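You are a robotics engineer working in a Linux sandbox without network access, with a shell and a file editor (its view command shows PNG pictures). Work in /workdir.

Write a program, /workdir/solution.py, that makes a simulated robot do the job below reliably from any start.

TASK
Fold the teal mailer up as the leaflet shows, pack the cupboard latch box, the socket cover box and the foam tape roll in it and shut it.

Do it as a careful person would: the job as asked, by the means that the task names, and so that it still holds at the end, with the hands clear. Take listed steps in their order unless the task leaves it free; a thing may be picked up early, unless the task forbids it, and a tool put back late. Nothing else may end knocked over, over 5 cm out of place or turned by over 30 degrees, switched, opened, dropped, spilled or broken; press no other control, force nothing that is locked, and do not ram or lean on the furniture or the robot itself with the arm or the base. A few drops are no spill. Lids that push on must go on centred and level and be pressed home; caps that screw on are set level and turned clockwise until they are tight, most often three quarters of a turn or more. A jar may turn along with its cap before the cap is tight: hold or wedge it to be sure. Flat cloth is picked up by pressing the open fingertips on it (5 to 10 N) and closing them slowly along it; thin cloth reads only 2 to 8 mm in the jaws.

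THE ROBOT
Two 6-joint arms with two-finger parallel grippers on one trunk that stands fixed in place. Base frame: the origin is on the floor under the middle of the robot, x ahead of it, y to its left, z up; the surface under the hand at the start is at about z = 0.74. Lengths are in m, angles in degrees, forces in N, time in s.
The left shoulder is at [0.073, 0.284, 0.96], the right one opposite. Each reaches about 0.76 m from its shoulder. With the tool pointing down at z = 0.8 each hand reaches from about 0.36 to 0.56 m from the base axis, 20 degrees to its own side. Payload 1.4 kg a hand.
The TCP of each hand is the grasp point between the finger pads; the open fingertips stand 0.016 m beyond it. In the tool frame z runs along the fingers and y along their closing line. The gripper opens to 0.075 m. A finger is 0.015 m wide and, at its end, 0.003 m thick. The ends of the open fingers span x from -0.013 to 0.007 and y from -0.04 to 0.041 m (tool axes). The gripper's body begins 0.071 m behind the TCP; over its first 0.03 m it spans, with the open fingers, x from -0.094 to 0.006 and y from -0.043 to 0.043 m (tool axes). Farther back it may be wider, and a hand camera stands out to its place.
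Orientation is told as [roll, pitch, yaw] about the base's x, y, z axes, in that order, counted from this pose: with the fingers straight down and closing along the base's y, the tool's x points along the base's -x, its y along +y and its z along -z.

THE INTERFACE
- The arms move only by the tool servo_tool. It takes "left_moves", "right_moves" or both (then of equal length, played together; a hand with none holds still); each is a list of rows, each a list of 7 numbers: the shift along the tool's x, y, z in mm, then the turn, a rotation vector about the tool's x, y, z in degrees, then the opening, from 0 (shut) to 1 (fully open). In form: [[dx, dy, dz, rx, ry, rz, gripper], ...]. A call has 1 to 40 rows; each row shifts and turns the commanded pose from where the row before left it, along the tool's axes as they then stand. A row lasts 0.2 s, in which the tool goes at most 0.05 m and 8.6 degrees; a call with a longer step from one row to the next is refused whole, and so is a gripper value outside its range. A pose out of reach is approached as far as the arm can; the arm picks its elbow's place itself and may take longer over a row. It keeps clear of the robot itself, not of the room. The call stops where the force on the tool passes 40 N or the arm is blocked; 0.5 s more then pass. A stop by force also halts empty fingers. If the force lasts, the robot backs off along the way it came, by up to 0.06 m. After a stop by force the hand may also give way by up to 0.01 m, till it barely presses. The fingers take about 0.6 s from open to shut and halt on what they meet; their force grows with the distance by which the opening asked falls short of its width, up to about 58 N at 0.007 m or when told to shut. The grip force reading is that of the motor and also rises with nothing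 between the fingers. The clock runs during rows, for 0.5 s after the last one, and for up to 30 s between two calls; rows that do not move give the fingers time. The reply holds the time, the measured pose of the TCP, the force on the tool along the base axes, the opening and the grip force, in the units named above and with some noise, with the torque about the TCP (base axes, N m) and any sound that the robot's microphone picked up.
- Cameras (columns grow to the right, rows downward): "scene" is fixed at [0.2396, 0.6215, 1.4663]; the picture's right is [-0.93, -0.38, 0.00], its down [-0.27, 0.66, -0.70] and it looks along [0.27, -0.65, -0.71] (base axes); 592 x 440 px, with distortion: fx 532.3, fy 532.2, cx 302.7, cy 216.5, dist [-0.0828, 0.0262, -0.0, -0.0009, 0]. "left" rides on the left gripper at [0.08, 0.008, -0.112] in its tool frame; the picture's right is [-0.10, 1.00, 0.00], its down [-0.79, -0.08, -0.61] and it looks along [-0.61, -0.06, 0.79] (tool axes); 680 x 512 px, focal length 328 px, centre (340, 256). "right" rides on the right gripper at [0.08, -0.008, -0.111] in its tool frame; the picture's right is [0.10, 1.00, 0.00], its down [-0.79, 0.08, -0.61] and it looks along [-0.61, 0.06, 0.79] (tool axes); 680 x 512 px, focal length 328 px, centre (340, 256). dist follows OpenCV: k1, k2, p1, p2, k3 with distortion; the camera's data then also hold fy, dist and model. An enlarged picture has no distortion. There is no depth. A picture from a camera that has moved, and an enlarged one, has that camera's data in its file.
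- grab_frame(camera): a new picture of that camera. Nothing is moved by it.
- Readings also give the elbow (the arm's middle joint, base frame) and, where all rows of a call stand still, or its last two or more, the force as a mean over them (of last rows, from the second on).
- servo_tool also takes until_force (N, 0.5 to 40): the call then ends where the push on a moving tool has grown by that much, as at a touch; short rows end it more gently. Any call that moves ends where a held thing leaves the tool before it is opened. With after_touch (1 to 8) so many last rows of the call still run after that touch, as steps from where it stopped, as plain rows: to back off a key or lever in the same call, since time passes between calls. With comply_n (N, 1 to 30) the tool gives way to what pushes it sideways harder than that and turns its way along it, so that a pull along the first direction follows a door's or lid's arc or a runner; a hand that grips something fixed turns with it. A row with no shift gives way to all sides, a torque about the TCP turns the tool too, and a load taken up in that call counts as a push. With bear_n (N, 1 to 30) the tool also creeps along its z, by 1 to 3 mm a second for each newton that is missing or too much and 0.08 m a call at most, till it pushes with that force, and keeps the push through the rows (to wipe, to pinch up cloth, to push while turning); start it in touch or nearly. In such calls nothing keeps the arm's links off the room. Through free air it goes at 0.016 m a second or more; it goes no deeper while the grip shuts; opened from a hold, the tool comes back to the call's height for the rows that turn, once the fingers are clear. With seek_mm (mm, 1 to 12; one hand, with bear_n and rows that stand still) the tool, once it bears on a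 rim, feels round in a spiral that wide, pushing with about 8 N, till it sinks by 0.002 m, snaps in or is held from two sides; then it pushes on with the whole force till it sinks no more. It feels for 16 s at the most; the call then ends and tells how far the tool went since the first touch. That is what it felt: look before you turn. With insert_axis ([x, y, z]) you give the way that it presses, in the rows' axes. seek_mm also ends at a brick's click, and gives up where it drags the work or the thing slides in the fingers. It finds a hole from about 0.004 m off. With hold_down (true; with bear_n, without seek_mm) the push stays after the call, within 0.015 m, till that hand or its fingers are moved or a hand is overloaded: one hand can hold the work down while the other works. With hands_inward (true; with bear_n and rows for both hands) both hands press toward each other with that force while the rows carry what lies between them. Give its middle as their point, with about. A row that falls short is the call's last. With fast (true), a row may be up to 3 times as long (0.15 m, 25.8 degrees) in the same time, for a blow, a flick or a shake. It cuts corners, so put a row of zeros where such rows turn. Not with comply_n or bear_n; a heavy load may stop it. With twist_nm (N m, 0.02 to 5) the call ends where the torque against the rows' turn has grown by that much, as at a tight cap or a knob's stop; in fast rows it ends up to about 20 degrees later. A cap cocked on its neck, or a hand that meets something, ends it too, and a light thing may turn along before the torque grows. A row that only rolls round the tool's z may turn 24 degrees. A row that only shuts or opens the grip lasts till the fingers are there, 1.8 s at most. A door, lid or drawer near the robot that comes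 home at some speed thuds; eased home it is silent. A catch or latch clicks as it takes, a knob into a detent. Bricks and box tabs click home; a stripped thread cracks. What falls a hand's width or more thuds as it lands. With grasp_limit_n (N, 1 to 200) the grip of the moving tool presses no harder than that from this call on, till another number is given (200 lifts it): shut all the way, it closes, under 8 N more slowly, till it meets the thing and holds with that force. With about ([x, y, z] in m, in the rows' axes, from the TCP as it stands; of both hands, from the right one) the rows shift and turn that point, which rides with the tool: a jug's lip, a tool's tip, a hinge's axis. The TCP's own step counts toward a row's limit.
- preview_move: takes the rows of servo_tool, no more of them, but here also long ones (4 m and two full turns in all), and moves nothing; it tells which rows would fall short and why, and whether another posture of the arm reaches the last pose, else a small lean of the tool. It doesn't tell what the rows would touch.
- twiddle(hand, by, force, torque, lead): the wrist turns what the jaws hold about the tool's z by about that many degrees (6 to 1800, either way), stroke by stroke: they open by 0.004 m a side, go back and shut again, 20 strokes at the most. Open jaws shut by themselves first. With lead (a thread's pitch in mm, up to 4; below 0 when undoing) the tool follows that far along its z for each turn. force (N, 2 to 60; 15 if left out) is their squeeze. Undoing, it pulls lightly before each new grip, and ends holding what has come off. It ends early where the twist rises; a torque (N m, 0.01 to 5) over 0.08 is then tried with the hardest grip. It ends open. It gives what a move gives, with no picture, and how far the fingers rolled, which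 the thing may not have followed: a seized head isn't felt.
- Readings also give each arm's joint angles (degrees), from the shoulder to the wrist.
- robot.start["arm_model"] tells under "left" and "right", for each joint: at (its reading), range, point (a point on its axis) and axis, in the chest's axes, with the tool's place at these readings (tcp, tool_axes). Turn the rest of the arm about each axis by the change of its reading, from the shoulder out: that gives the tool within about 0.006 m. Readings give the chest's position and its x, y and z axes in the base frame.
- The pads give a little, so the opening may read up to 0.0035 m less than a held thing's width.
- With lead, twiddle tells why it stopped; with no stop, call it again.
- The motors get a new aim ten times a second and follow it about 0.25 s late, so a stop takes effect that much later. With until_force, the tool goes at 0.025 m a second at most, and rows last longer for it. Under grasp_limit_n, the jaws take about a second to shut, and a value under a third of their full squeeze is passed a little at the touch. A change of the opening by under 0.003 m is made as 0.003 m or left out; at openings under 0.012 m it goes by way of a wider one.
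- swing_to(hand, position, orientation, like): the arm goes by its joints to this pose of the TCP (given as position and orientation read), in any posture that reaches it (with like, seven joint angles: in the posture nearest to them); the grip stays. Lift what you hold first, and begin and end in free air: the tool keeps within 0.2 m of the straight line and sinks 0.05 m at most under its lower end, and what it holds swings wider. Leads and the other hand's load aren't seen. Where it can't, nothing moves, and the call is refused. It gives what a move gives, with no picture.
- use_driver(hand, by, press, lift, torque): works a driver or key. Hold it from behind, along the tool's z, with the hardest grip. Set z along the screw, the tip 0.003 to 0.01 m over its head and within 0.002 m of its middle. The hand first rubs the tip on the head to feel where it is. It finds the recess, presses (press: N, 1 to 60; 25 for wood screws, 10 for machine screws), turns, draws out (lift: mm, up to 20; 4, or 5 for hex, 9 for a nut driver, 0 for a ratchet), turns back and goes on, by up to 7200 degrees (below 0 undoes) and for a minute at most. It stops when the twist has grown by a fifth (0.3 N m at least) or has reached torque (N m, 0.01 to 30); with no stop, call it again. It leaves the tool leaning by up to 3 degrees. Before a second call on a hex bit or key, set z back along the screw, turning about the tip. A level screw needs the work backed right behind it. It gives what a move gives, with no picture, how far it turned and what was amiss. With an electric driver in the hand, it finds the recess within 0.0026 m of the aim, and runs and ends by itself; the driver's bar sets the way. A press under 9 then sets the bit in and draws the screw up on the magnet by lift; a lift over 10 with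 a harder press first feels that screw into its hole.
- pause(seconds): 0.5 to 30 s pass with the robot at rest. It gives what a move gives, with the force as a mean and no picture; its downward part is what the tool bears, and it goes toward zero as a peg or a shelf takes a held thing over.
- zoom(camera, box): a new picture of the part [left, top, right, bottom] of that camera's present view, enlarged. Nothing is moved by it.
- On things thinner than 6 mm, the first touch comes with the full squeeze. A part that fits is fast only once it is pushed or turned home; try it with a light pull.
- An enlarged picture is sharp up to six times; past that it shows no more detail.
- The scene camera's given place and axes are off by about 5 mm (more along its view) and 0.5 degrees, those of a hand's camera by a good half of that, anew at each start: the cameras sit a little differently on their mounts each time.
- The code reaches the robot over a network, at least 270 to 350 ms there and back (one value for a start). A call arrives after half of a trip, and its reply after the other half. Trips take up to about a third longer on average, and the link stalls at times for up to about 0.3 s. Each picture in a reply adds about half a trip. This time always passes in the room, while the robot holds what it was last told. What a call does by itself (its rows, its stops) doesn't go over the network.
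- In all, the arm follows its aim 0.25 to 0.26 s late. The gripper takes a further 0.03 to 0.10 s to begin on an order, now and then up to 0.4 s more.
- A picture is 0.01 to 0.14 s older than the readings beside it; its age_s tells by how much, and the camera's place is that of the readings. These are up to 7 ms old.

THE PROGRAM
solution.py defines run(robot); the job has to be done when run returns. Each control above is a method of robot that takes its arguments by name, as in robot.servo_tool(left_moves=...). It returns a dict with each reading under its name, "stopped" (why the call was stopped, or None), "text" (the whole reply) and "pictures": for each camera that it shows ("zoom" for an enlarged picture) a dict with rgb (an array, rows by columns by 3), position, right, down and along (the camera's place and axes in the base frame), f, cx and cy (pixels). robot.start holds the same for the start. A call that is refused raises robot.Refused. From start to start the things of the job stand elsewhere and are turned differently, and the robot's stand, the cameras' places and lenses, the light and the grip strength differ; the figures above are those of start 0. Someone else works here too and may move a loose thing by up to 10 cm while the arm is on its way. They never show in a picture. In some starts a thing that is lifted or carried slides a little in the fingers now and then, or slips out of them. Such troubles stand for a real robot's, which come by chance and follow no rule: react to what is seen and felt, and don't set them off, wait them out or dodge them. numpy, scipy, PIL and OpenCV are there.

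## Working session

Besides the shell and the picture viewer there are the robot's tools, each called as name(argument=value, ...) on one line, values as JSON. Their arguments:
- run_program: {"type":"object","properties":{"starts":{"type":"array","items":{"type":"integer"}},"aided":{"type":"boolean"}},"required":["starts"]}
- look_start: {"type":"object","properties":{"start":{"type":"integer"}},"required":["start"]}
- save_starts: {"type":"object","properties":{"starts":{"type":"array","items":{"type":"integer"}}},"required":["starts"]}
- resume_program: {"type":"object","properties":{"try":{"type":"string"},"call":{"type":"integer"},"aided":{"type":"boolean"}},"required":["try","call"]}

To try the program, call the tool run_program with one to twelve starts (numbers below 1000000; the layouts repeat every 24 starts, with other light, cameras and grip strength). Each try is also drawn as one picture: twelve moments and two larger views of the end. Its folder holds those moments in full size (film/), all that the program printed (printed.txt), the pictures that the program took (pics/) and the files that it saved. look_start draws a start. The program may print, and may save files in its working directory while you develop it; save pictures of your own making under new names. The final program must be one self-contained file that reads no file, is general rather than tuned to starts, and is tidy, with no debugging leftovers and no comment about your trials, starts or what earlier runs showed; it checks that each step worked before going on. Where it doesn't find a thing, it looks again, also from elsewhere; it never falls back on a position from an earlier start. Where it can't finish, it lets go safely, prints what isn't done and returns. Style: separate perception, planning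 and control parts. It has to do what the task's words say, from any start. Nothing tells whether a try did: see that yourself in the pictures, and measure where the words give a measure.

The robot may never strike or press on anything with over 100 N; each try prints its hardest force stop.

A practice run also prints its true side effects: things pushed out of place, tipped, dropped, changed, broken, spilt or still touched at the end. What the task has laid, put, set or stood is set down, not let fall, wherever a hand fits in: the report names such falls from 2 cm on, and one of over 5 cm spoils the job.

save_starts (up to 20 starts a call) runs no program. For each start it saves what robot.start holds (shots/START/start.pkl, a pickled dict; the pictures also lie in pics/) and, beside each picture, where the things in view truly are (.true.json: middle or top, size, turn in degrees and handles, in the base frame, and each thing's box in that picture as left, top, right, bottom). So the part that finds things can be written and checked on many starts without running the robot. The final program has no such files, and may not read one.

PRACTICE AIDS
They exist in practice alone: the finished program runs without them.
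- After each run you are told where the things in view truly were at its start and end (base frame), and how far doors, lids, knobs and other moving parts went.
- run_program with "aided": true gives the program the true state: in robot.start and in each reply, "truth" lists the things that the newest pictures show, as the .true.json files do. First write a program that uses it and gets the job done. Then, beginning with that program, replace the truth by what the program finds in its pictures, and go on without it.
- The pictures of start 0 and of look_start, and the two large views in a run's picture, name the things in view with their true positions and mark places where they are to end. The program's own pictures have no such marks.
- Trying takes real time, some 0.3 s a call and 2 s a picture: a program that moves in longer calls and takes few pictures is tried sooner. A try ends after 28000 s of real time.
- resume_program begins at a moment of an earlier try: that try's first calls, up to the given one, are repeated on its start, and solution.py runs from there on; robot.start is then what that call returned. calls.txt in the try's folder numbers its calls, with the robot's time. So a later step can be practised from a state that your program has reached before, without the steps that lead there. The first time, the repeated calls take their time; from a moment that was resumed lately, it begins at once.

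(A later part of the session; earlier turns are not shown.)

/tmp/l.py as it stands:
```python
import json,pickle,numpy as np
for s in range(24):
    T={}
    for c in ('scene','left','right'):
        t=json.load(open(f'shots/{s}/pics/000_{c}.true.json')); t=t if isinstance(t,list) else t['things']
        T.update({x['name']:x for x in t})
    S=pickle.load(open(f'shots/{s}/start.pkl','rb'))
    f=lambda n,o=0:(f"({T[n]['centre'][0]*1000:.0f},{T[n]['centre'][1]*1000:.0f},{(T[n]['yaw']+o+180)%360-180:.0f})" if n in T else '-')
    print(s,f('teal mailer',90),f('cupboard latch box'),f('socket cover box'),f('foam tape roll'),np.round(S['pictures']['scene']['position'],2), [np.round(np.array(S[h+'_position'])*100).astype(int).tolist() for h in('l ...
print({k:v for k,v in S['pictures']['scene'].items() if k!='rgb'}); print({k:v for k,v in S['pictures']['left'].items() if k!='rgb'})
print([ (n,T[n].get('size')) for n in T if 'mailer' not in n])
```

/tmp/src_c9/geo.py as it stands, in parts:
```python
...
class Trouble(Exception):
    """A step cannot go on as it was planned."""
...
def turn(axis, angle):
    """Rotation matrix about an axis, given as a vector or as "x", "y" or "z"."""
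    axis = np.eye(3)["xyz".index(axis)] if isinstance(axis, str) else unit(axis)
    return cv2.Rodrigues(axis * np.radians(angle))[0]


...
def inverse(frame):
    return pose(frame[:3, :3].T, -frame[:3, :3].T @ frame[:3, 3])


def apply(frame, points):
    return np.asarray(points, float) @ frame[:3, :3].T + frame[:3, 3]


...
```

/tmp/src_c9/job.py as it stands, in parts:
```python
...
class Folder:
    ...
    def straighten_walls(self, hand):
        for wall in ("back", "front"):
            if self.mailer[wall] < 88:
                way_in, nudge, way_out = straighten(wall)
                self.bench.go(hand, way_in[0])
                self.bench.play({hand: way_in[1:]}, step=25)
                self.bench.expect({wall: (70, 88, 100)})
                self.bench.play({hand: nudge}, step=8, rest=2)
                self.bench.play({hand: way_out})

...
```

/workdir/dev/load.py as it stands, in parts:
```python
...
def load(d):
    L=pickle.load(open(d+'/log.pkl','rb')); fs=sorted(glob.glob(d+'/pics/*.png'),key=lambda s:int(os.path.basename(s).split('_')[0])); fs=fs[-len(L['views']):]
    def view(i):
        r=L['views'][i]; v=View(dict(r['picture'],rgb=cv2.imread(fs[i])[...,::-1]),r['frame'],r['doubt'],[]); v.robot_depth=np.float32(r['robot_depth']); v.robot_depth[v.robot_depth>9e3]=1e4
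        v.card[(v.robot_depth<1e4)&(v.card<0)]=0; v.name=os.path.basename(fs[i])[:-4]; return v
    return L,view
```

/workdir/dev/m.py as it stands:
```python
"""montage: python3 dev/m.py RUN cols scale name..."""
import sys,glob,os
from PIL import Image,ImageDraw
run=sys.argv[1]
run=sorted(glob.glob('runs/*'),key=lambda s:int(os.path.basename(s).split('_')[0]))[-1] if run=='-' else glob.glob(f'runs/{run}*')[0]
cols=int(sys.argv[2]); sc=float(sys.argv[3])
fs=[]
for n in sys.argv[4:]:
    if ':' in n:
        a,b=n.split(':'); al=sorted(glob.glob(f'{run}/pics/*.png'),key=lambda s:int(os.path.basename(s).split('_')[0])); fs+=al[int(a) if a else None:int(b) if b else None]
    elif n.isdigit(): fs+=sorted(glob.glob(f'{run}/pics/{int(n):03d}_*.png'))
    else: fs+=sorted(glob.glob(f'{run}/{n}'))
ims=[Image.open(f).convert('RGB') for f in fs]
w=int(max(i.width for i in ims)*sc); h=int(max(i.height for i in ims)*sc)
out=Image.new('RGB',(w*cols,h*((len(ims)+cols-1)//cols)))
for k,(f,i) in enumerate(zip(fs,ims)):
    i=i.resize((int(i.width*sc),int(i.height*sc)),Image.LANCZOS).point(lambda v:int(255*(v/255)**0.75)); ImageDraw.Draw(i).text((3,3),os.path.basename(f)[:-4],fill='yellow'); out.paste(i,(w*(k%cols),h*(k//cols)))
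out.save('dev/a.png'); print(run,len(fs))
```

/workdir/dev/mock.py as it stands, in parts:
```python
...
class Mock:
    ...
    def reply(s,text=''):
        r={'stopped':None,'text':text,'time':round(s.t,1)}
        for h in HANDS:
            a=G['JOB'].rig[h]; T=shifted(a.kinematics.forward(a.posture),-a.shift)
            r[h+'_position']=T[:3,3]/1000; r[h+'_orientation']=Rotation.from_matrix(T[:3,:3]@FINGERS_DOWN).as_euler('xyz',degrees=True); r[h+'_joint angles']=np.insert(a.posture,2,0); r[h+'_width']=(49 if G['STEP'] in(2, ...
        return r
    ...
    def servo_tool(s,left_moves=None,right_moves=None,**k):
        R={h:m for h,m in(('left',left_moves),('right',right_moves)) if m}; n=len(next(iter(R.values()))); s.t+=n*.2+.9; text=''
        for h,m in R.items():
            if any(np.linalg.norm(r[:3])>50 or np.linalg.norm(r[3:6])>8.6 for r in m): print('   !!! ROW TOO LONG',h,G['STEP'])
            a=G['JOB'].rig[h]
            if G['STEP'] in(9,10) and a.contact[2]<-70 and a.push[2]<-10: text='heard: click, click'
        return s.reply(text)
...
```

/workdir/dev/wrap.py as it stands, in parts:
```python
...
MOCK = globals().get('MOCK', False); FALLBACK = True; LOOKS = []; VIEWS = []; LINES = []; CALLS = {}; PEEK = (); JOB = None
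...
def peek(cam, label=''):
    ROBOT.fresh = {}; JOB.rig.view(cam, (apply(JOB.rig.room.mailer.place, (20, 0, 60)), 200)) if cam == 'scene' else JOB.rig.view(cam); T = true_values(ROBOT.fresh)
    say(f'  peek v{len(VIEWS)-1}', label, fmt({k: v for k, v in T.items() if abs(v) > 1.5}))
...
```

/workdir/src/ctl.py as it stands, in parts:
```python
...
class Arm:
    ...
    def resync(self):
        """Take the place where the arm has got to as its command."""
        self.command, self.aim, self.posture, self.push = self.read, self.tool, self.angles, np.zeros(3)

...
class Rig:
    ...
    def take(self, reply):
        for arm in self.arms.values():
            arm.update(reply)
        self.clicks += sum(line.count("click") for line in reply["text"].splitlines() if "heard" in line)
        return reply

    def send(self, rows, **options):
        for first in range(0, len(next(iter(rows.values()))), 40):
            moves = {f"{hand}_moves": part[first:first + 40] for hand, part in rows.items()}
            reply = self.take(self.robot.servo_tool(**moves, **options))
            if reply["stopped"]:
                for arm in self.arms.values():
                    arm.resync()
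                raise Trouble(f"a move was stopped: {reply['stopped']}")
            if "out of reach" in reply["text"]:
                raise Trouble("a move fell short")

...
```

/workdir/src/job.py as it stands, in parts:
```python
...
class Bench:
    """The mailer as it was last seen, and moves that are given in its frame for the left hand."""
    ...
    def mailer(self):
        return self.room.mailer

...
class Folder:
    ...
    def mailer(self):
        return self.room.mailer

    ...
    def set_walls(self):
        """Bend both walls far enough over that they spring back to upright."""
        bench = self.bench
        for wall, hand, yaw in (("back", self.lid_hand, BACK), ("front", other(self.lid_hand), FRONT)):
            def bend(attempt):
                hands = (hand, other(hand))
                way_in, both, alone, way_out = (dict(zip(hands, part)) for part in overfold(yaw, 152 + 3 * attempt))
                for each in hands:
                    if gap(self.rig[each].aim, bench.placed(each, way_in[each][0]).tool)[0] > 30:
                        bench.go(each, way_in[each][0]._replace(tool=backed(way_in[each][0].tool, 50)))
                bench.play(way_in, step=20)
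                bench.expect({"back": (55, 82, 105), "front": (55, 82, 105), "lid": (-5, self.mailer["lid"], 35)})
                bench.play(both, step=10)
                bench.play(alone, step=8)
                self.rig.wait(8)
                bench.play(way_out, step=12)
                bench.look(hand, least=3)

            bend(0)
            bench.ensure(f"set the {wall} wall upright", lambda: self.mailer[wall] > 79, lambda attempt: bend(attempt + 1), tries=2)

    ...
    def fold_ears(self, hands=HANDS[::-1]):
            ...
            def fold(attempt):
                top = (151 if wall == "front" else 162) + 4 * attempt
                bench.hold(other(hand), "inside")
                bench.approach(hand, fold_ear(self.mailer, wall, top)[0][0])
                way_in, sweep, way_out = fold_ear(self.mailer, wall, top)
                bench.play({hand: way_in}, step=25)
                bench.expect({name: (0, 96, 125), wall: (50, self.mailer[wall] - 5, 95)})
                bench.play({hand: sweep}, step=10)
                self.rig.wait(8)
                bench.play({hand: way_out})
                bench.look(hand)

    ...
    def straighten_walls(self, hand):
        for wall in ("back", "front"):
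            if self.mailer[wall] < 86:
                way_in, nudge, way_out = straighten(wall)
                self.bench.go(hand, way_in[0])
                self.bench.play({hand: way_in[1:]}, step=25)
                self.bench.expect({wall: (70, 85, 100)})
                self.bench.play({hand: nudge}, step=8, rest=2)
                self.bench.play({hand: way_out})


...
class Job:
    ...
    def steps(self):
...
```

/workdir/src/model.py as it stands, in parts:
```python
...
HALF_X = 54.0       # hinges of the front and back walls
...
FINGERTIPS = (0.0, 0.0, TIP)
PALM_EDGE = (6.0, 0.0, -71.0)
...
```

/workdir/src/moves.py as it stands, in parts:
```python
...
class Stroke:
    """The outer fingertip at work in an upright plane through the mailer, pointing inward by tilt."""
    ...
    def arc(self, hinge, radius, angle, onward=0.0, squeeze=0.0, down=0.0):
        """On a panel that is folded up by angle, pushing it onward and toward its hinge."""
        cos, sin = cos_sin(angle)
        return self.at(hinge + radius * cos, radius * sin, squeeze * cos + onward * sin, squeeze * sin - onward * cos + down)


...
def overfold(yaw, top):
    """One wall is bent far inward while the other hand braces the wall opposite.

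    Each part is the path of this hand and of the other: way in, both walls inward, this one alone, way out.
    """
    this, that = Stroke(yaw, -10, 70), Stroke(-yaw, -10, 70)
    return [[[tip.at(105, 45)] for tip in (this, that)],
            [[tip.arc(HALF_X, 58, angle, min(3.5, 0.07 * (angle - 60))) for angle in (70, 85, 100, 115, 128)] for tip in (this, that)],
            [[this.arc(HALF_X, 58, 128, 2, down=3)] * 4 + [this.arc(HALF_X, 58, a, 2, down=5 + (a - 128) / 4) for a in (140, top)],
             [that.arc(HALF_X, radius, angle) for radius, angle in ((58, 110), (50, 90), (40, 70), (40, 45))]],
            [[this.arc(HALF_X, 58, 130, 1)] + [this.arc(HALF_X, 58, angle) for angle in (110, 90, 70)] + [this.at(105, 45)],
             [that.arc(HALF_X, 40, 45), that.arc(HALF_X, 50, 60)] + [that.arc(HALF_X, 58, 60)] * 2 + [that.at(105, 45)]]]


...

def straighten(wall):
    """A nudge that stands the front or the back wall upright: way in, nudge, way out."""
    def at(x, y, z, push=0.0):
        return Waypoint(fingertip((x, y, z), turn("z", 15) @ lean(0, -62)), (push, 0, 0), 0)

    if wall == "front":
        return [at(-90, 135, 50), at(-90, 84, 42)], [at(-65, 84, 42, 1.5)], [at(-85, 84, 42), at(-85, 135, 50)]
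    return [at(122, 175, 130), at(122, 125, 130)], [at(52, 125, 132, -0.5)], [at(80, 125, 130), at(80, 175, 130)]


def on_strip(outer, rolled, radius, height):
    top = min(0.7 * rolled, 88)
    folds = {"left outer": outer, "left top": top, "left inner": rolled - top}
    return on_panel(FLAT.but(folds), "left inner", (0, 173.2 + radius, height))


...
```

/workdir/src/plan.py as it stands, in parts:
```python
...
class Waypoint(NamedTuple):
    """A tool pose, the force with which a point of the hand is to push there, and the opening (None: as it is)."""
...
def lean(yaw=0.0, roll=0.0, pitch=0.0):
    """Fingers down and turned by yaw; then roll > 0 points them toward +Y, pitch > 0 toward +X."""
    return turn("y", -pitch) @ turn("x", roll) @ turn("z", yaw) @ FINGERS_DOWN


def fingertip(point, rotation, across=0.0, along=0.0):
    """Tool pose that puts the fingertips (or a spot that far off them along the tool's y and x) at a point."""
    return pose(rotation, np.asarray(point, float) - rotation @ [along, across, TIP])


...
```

```bash
cd /workdir; cut -c1-150 $(ls -d runs/* | tail -1)/log.txt | head -70
```

```text
684 == 9 roll the left side wall
687 look#0 n420 l1 0.1s [409.   3.  -0.]  ERR y=4
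695   peek v1 w=0.0 tip=[56. 55. 23.] LBE=168 RFE=97 back=59 front=72 RBE=88 LFE=94 lid=10 x=411
708 look#1 n430 l2 0.7s [410.   3.  -0.] LBE=101 back=61 ERR y=4
733 look#2 n449 l1 0.3s [408.   3.  -0.] back=83 front=84
743   lag 453 l at [ -0. 201.  64.] short by [-2. 10.  0.]
747 look#3 n457 l2 0.6s [409.   3.  -0.] LO=0 LI=5 ERR LI=12 LT=-13 y=5
747   fallback
758   grip left 2.3
758   peek v7  RFE=97 RBE=87 front=84 back=83 LT=10 LO=20 lid=10 LBE=101 LFE=94 x=412 y=-2
764   lag 465 l at [-12. 103. 134.] short by [-6. -7. -3.]
768 look#4 n469 l2 0.5s [411.   2.  -0.] LO=40 LI=6 ERR y=4
777   peek v10 w=60.3 tip=[  2. 117.  79.] LT=18 LI=8 RFE=97 LO=81 RBE=87 front=84 back=82 LFE=94 LBE=101 lid=10 x=412 y=-2
785   lag 476 l at [27. 91. 15.] short by [-3.  3. -9.]
785   peek v11 w=10.4 tip=[30. 88. 24.] LO=90 LI=110 LBE=90 LT=70 LFE=90 RFE=97 RBE=87 front=84 back=82 lid=10 x=412 y=-2
790   peek v12 w=12.2 tip=[23. 92. 15.] LO=90 LI=110 LBE=91 LT=69 LFE=91 RFE=97 RBE=87 front=84 back=82 lid=10 x=412 y=-2
792   peek v13 w=9.6 tip=[22. 91. 15.] LO=90 LI=110 LBE=91 LT=69 LFE=91 RFE=97 RBE=87 front=84 back=82 lid=10 x=412 y=-2
795   lag 485 l at [27. 89. 15.] short by [ 7. -4.  5.]
795   peek v14 w=11.1 tip=[20. 93. 10.] LO=90 LI=109 LBE=90 LT=69 LFE=90 RFE=97 RBE=87 front=84 back=82 lid=10 x=412 y=-2
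798   peek v15 w=14.0 tip=[20. 91. 10.] LO=90 LI=109 LBE=90 LT=70 LFE=90 RFE=97 RBE=87 front=84 back=82 lid=10 x=412 y=-2
801   peek v16 w=14.0 tip=[29. 87. 21.] LO=90 LI=109 LBE=90 LT=69 LFE=90 RFE=97 RBE=87 front=84 back=82 lid=10 x=412 y=-2
803   peek v17  LO=90 LI=109 LBE=90 LT=69 LFE=90 RFE=97 RBE=87 front=84 back=82 lid=10 x=412 y=-2
806 look#5 n498 l2 0.8s [412.   0.  -1.] LO=90 LT=69 LI=109 ERR LT=35 LFE=4 LI=-27 LBE=11
806   fallback
806 TROUBLE 498 could not lock the left side wall
806 FAILED in 9 
```

```bash
cd /workdir; python3 dev/m.py 065_start9 3 0.75 -9:-3;  python3 - <<'E'
import pickle,numpy as np
np.set_printoptions(linewidth=200,precision=1,suppress=True)
L=pickle.load(open('runs/065_start9/log.pkl','rb'))
for n in range(475,492):
    if n in L['calls']:
        c=L['calls'][n]; r=c['reply']; h='left'
        print(n,np.array(r[h+'_position'])*1000,r[h+'_orientation'],'F',r[h+'_wrist_force'],'T',r[h+'_torque'],'push',c['arms'][h]['push'],r['left_width'],r['left_grip_force'])
E
```

```text
runs/065_start9 6
476 [433.9  89.2 774. ] [-3.0, -40.5, 2.8] F [2.4, -4.5, 1.4] T [0.06, 0.07, 0.16] push [0. 0. 0.] 0.0104 4.4
479 [426.7  92.7 764.8] [-1.3, -38.9, 1.5] F [-2.2, 2.2, 24.9] T [-0.49, 0.9, -0.27] push [  0.   0. -26.] 0.0122 7.5
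482 [426.5  92.3 764.7] [-1.6, -38.9, 1.1] F [-1.5, 1.9, 23.3] T [-0.49, 0.98, -0.43] push [  0.   0. -26.] 0.0096 28.3
485 [424.4  93.8 760.4] [-1.1, -38.1, 1.2] F [-0.6, 1.2, 26.5] T [-0.28, 0.98, -0.11] push [  0.   0. -30.] 0.0111 1.2
488 [424.6  92.3 760.4] [-1.7, -38.2, 1.5] F [0.3, -0.1, 25.9] T [0.0, 1.12, 0.04] push [  0.   0. -30.] 0.014 0.0
491 [432.8  88.2 770.9] [-2.5, -40.3, 2.5] F [-3.2, 1.1, -2.3] T [-0.06, -0.13, 0.07] push [0. 0. 0.] 0.014 0.1
```

View /workdir/dev/a.png

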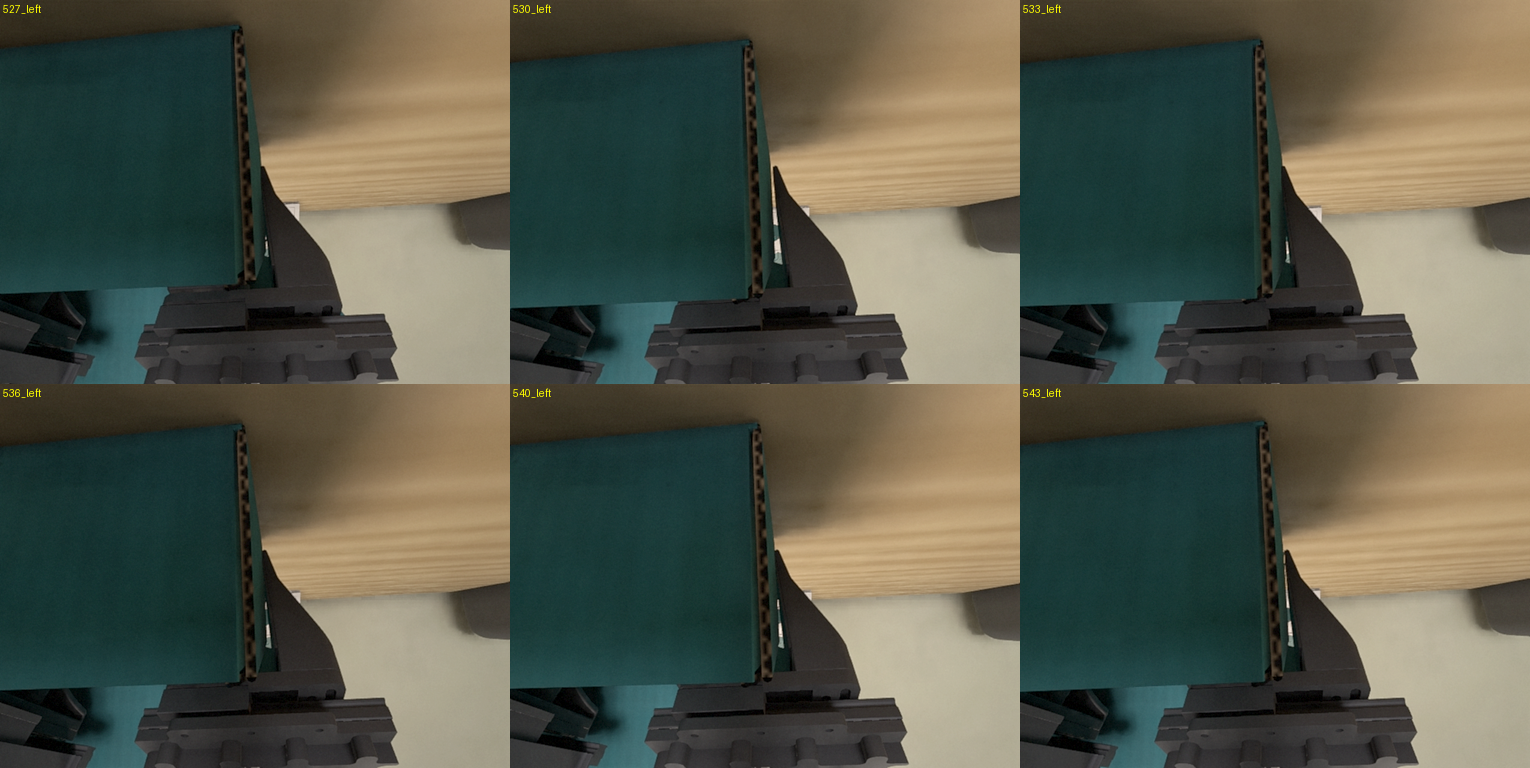

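```bash
cd /workdir; for r in 059_start0 059_start9 059_start10; do echo $r; sed -n '/== 6/,/== 8/p' runs/$r/log.txt | cut -c1-150; done; sed -n 51,58p dev/common.py; sed -n 125,134p dev/common.py; grep -l "overfold" runs/0[2-4]*/solution.py | head -30 | tr '\n' ' '
```

```text
059_start0
407 == 6 set both walls upright
423   lag 285 l at [ 3. 10. 27.] short by [-8.  3.  7.]
436 look#16 n291 l3 0.9s [408. -54.  93.] back=83 front=78 lid=18
447   lag 297 r at [-3. 10. 27.] short by [7. 4. 5.]
460 look#17 n303 r3 0.9s [407. -33.  93.] back=83 front=83 lid=15
463 CK 7 304
463 == 7 turn the mailer to the front
474 look#18 n314 r2 0.1s [405. -29.  93.] 
480   grip right 2.5
488 look#19 n324 r2 0.1s [408.  -2.  19.] 
500 look#20 n329 l1 0.0s [406.  -2.  18.] 
507   grip left 2.5
514 look#21 n339 l2 0.1s [405.  -1.   1.] 
516 CK 8 340
516 == 8 fold the four ears in
059_start9
446 == 6 set both walls upright
481 look#16 n303 r3 0.5s [410.  43. 267.] back=82 front=78 lid=11 ERR back=5 lid=-7
506 look#17 n315 l3 0.6s [409.  22. 267.] back=82 front=84 lid=10 ERR lid=-5
509 CK 7 316
509 == 7 turn the mailer to the front
519 look#18 n325 l1 0.1s [408.  19. 267.] 
526   grip left 2.7
533 look#19 n335 l2 0.1s [409.  -4. -24.] 
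542 look#20 n339 l2 0.1s [408.  -3. -24.] 
549   grip left 2.9
556 look#21 n349 l2 0.1s [410.  -0.  -0.] 
558 CK 8 350
558 == 8 fold the four ears in
059_start10
403 == 6 set both walls upright
426   lag 269 l at [ 3. 10. 27.] short by [-7.  0.  5.]
439 look#15 n275 l3 1.0s [409. -50.  92.] back=82 front=78 lid=7 ERR lid=-4
464 look#16 n287 r3 1.7s [405. -29.  92.] back=82 front=84 lid=6
469 CK 7 288
469 == 7 turn the mailer to the front
480 look#17 n297 r1 0.0s [406. -28.  93.] 
487   grip right 2.7
494 look#18 n307 r2 0.1s [404.  -4.  24.] 
507 look#19 n313 l2 0.1s [403.  -4.  24.] 
514   grip left 2.2
521 look#20 n323 l2 0.1s [405.  -0.  -0.] 
523 CK 8 324
523 == 8 fold the four ears in
def squeeze(d):
    RR,RL=ori(-90,0,-70),ori(-90,0,70); Fr=lambda x,z: tip([x,10,z],RR); Fl=lambda x,z: tip([x,10,z],RL)
    d.move(right=[tip([-110,10,110],ori(-90,0,-45)),Fr(-100,65),Fr(*polar(-54,-1,58,74)[0])])
    for aa in ((60,70),(85,),(100,115),(130,)):
        d.move(right=[(Fr(*p),f) for a in aa for p,f in [polar(-54,-1,58,77+(a-60)*53/70,0,min(3.5,(a-60)*.07))]],left=[(Fl(*p),f) for a in aa for p,f in [polar(54,1,58,a,0,min(3.5,(a-60)*.07))]],step=10)
        print(where(d,'right'),where(d,'left'),end=''); M=d.M; d.truth('',front=aa[-1],back=aa[-1]); d.M=M
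    wait(d,7)
    d.move(right=[Fr(*polar(-54,-1,58,a)[0]) for a in (110,90,70)]+[Fr(-110,50)],left=[Fl(*polar(54,1,58,a)[0]) for a in (110,90,70)]+[Fl(120,50)],step=12); d.truth('walls',front=78,back=78)
def overfold(d,which,top=152):
    W={'right':(-54,-1,ori(-90,0,-70)),'left':(54,1,ori(-90,0,70))}; h='right' if which=='front' else 'left'; o='left' if h=='right' else 'right'
    def P(h,a,Ft=0,r=58,down=0):
        x0,sg,R=W[h]; p,f=polar(x0,sg,r,a,0,Ft); return tip([p[0],10,p[1]],R),np.array(f)+[0,0,-down]
    d.move(**{k:[P(k,a,min(3.5,(a-60)*.07)) for a in (70,85,100,115,128)] for k in W},step=10)
    d.move(**{h:[P(h,128,2,down=3)],o:[P(o,a,0,r) for a,r in ((110,58),(90,50),(70,40),(45,40))]},step=12)
    for a in (140,top): 
        d.move(**{h:[P(h,a,2,down=5+(a-128)*.25)]},step=5,say=True,rest=2); M=d.M; d.truth(which,**{which:a}); d.M=M
    wait(d,8); d.say(h)
    d.move(**{h:[P(h,130,1)]+[P(h,a) for a in (110,90,70)],o:[P(o,45,0,40),P(o,60,0,50)]},step=12); d.truth('over',cam=h,**{which:90})
runs/040_start10/solution.py runs/041_start10/solution.py runs/042_start10/solution.py runs/043_start10/solution.py runs/044_start10/solution.py runs/045_start10/solution.py runs/046_start10/solution.py runs/047_start10/solution.py runs/048_start10/solution.py runs/049_start10/solution.py 
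```

```bash
cd /workdir; cut -c1-190 runs/059_start17/log.txt | grep -v "  lag" | tail -42; python3 /tmp/l.py
```

```text
0 == 0 find the mailer
97 CK 1 70
97 blank err [0.3, -0.0, -0.1]
97 == 1 find the things
125 CK 2 90
125 == 2 set the things aside
129 sight v28 foam t True [ 524. -410.] 0 err [-1. -4.] 0 z 0.748
137   grip right 0.0
137 TROUBLE 96 the foam tape roll is not in the fingers
143 TROUBLE 102 a pose is out of the right arm's reach
143 FAILED in 2 
0 (330,-142,6) (353,232,-51) (511,-332,-111) (357,-535,-3) [0.24 0.62 1.47] [[27, -2, 95], [26, -30, 100]]
1 (464,78,-151) (461,419,-154) (499,-407,-177) (606,-219,-149) [ 0.46 -0.7   1.51] [[31, 14, 98], [30, -16, 99]]
2 (504,9,118) (529,346,89) (462,-471,52) (412,-282,-80) [0.41 0.73 1.48] [[31, 12, 95], [37, -21, 95]]
3 (455,-51,-161) (381,282,-12) (377,-461,-81) (276,-324,126) [0.5  0.61 1.57] [[27, 4, 95], [33, -29, 95]]
4 (487,87,-61) (403,360,-57) (292,-254,103) (516,-430,-46) [0.1  0.94 1.7 ] [[30, 14, 102], [31, -13, 100]]
5 (453,38,-36) (578,307,-161) (436,-301,58) (566,-317,-8) [ 0.23 -0.71  1.34] [[32, 11, 95], [25, -10, 102]]
6 (367,-43,-7) (329,315,162) (368,-390,-82) (534,-428,135) [ 0.11 -0.61  1.65] [[29, 41, 95], [21, -51, 97]]
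7 (429,-135,-61) (437,241,-150) (269,-389,-3) (451,-472,-57) [0.13 0.9  2.23] [[27, -1, 95], [29, -26, 95]]
8 (338,-77,-23) (374,323,-86) (646,-380,-23) (426,-379,160) [0.16 0.98 1.69] [[27, 3, 95], [31, -25, 103]]
9 (438,-71,1) (394,411,21) (618,-295,-68) (293,-255,-163) [0.1  0.8  1.36] [[26, 8, 97], [36, -17, 95]]
10 (379,-50,4) (507,376,-176) (301,-363,26) (462,-394,134) [0.08 0.67 1.41] [[27, 3, 95], [35, -27, 95]]
11 (332,-97,-4) (489,179,-131) (398,-442,116) (598,-276,161) [-0.07 -1.15  1.55] [[27, 0, 95], [30, -26, 95]]
12 (430,-122,9) (514,366,-165) (459,-463,156) (600,-406,82) [ 0.42 -0.75  1.54] [[27, 2, 98], [31, -24, 95]]
13 (295,-92,22) (534,312,-70) (541,-240,52) (257,-365,143) [0.28 0.8  1.38] [[27, 5, 95], [31, -24, 95]]
14 (277,-155,-16) (423,257,126) (523,-365,-102) (561,-473,-120) [0.15 1.11 2.03] [[27, -1, 95], [33, -38, 95]]
15 (385,77,0) (397,430,-92) (492,-209,85) (298,-207,57) [0.3  0.76 1.53] [[30, 15, 98], [31, -11, 95]]
16 (389,67,-15) (292,468,-136) (429,-329,-26) (421,-164,29) [ 0.38 -0.94  1.69] [[35, 18, 95], [26, -8, 100]]
17 (455,-11,-145) (441,298,-16) (230,-325,-100) (525,-406,116) [ 0.49 -0.84  1.35] [[32, 9, 95], [36, -23, 95]]
18 (444,-109,53) (356,271,126) (597,-399,-68) (366,-325,133) [ 0.5  -0.83  1.49] [[27, 4, 99], [30, -26, 95]]
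19 (366,-61,1) (443,407,26) (634,-245,-51) (496,-354,-69) [ 0.36 -0.66  1.62] [[27, 7, 101], [24, -49, 102]]
20 (362,-197,21) (358,239,-91) (318,-466,-160) (447,-497,-101) [-0.04 -1.12  1.59] [[27, -4, 95], [27, -28, 95]]
21 (361,-27,-2) (329,377,-160) (497,-340,-46) (240,-242,-127) [ 0.02 -0.99  1.59] [[32, 9, 95], [30, -15, 99]]
22 (428,-55,43) (392,286,95) (444,-342,-27) (332,-235,61) [0.18 0.57 1.52] [[27, 5, 95], [30, -16, 100]]
23 (397,-20,2) (389,371,-125) (255,-246,110) (523,-362,160) [-0.22  0.83  2.19] [[26, 9, 101], [33, -22, 95]]
{'position': array([-0.223 ,  0.8278,  2.1875]), 'right': array([-0.7911, -0.6117,  0.    ]), 'down': array([-0.4787,  0.619 , -0.6226]), 'along': array([ 0.3809, -0.4925, -0.7825]), 'f': 554.2, 'cx': 302.7, 'cy': 216.5, 'fy': 554.1, 'dist': array([-0.0828,  0.0262, -0.    , -0.0009,  0.    ]), 'model': 'radial', 'age_s': 0.073}
{'position': array([0.1767, 0.0977, 1.1195]), 'right': array([ 0.1011,  0.9948, -0.0114]), 'down': array([ 0.7903, -0.0734,  0.6083]), 'along': array([ 0.6044, -0.0704, -0.7936]), 'f': 327.7, 'cx': 340.0, 'cy': 256.0, 'age_s': 0.023}
[('cupboard latch box', [0.105, 0.048, 0.018]), ('socket cover box', [0.085, 0.052, 0.017]), ('foam tape roll', [0.052, 0.052, 0.016])]
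```

```bash
cd /workdir; python3 - <<'E'
def sub(f,a,b,n=1):
    s=open(f).read(); assert s.count(a)>=1,(f,a); open(f,'w').write(s.replace(a,b))
sub('src/moves.py','''    this, that = Stroke(yaw, -10, 70), Stroke(-yaw, -10, 70)
''','''    this, steep, that = Stroke(yaw, -10, 70), Stroke(yaw, -10, 63), Stroke(-yaw, -10, 70)
''')
sub('src/moves.py','''[this.arc(HALF_X, 58, a, 2, down=5 + (a - 128) / 4) for a in (140, top)],''','''[steep.arc(HALF_X, 58, a, 2, down=8 + (a - 140) / 6) for a in (140, 152, top)],''')
s=open('src/moves.py').read()
a=s.index('def straighten('); b=s.index('def on_strip(')
s=s[:a]+'''def straighten(wall):
    """A nudge from behind that stands the front or the back wall upright: way in, nudge, way out."""
    sign, yaw, touch, clear = (-1, 15, 8, 38) if wall == "front" else (1, 0, 7, 78)

    def at(off, y, z, push=0.0):
        return Waypoint(fingertip((sign * (HALF_X + off), y, z), turn("z", yaw) @ lean(0, -60)), (-sign * push, 0, 0), 0)

    return ([at(clear, 150, 65), at(clear, 80, 48)], [at(touch + 15, 80, 48, 1), at(touch, 80, 48, 3)],
            [at(touch + 25, 80, 48), at(touch + 30, 150, 65)])


'''+s[b:]
open('src/moves.py','w').write(s)
sub('src/job.py','overfold(yaw, 152 + 3 * attempt)','overfold(yaw, 161 + 3 * attempt)')
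sub('src/job.py','''{"back": (55, 82, 105), "front": (55, 82, 105), "lid": (-5, self.mailer["lid"], 35)}''','''{"back": (55, 89, 110), "front": (55, 89, 110), "lid": (-10, self.mailer["lid"], 35)}''')
sub('src/job.py','''lambda: self.mailer[wall] > 79, lambda''','''lambda: self.mailer[wall] > 86.5, lambda''')
sub('src/job.py','''            if self.mailer[wall] < 86:
''','''            if self.mailer[wall] < 86.5:
''')
sub('src/job.py','(70, 85, 100)})','(70, 88, 100)})')
sub('src/job.py','(151 if wall == "front" else 162)','(151 if wall == "front" else 159)')
sub('src/ctl.py','''            reply = self.take(self.robot.servo_tool(**moves, **options))
            if reply["stopped"]:
                for arm in self.arms.values():
                    arm.resync()
                raise Trouble(f"a move was stopped: {reply['stopped']}")
''','''            reply = self.take(self.robot.servo_tool(**moves, **options))
            if reply["stopped"]:
                for arm in self.arms.values():
                    arm.resync()
                raise Trouble(f"a move was stopped: {reply['stopped']}")
''')
E
cat > dev/e1.py <<'E'
_play = Bench.play
def play(self, paths, *a, **k):
    h = list(paths)[0]
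    _play(self, paths, *a, **k)
    if not MOCK and (STEP == 14 and h not in self.holds or STEP == 6 and len(paths[h]) == 7 or STEP in (9, 10) and paths[h][-1].contact == PALM_EDGE):
        peek(h, f'w={self.rig[h].width:.1f} tip={apply(inverse(self.mailer.place) @ self.rig[h].tool, FINGERTIPS).round()}')
Bench.play = play
_ensure = Bench.ensure
Bench.ensure = lambda self, what, done, action, tries=3: _ensure(self, what, done, action, min(tries, 5) if STEP > 7 else tries)
def run(robot):
    steps(robot)
E
python3 dev/build.py e1.py && (timeout 550 python3 dev/mock.py -q 0 12 > /tmp/m1 & timeout 550 python3 dev/mock.py -q 2 17 > /tmp/m2; wait; cat /tmp/m1 /tmp/m2)
```

```text
start 0
   871.5 DONE
   
start 12
   987.0 DONE
   11l:J4=0
start 2
   878.0 DONE
   7l:J4=1 11r:elbow=16
start 17
   901.2 DONE
   2r:stand=-16 11r:stand=0
```

```bash
cd /workdir; ls; ls runs | tail -5; wc -l src/*.py dev/*.py solution.py
```

```text
__pycache__
dev
pics
runs
shots
solution.py
src
src_old
start0
061_start9
062_start0
063_start0
064_start0
065_start9
   218 src/ctl.py
   165 src/geo.py
   746 src/job.py
   167 src/model.py
   289 src/moves.py
   174 src/plan.py
   144 src/push.py
   438 src/see.py
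    13 dev/build.py
     2 dev/cal.py
    40 dev/calfit.py
   262 dev/common.py
    11 dev/e1.py
     7 dev/e2.py
     5 dev/e3.py
    38 dev/exp1.py
    36 dev/exp2.py
    25 dev/exp3.py
    14 dev/exp4.py
    80 dev/harness.py
   132 dev/lib0.py
    40 dev/lib1.py
     9 dev/load.py
    18 dev/m.py
    26 dev/mkcal.py
    48 dev/mock.py
    52 dev/model0.py
    28 dev/ortho.py
    19 dev/parts.py
    68 dev/pnp.py
    22 dev/reach.py
    20 dev/survey.py
    20 dev/survey2.py
    27 dev/t.py
    18 dev/t2.py
    36 dev/t3.py
    11 dev/t4.py
    21 dev/t5.py
    13 dev/t6.py
    12 dev/t7.py
    21 dev/t8.py
    19 dev/t9.py
   118 dev/wrap.py
  2471 solution.py
  6143 total
```

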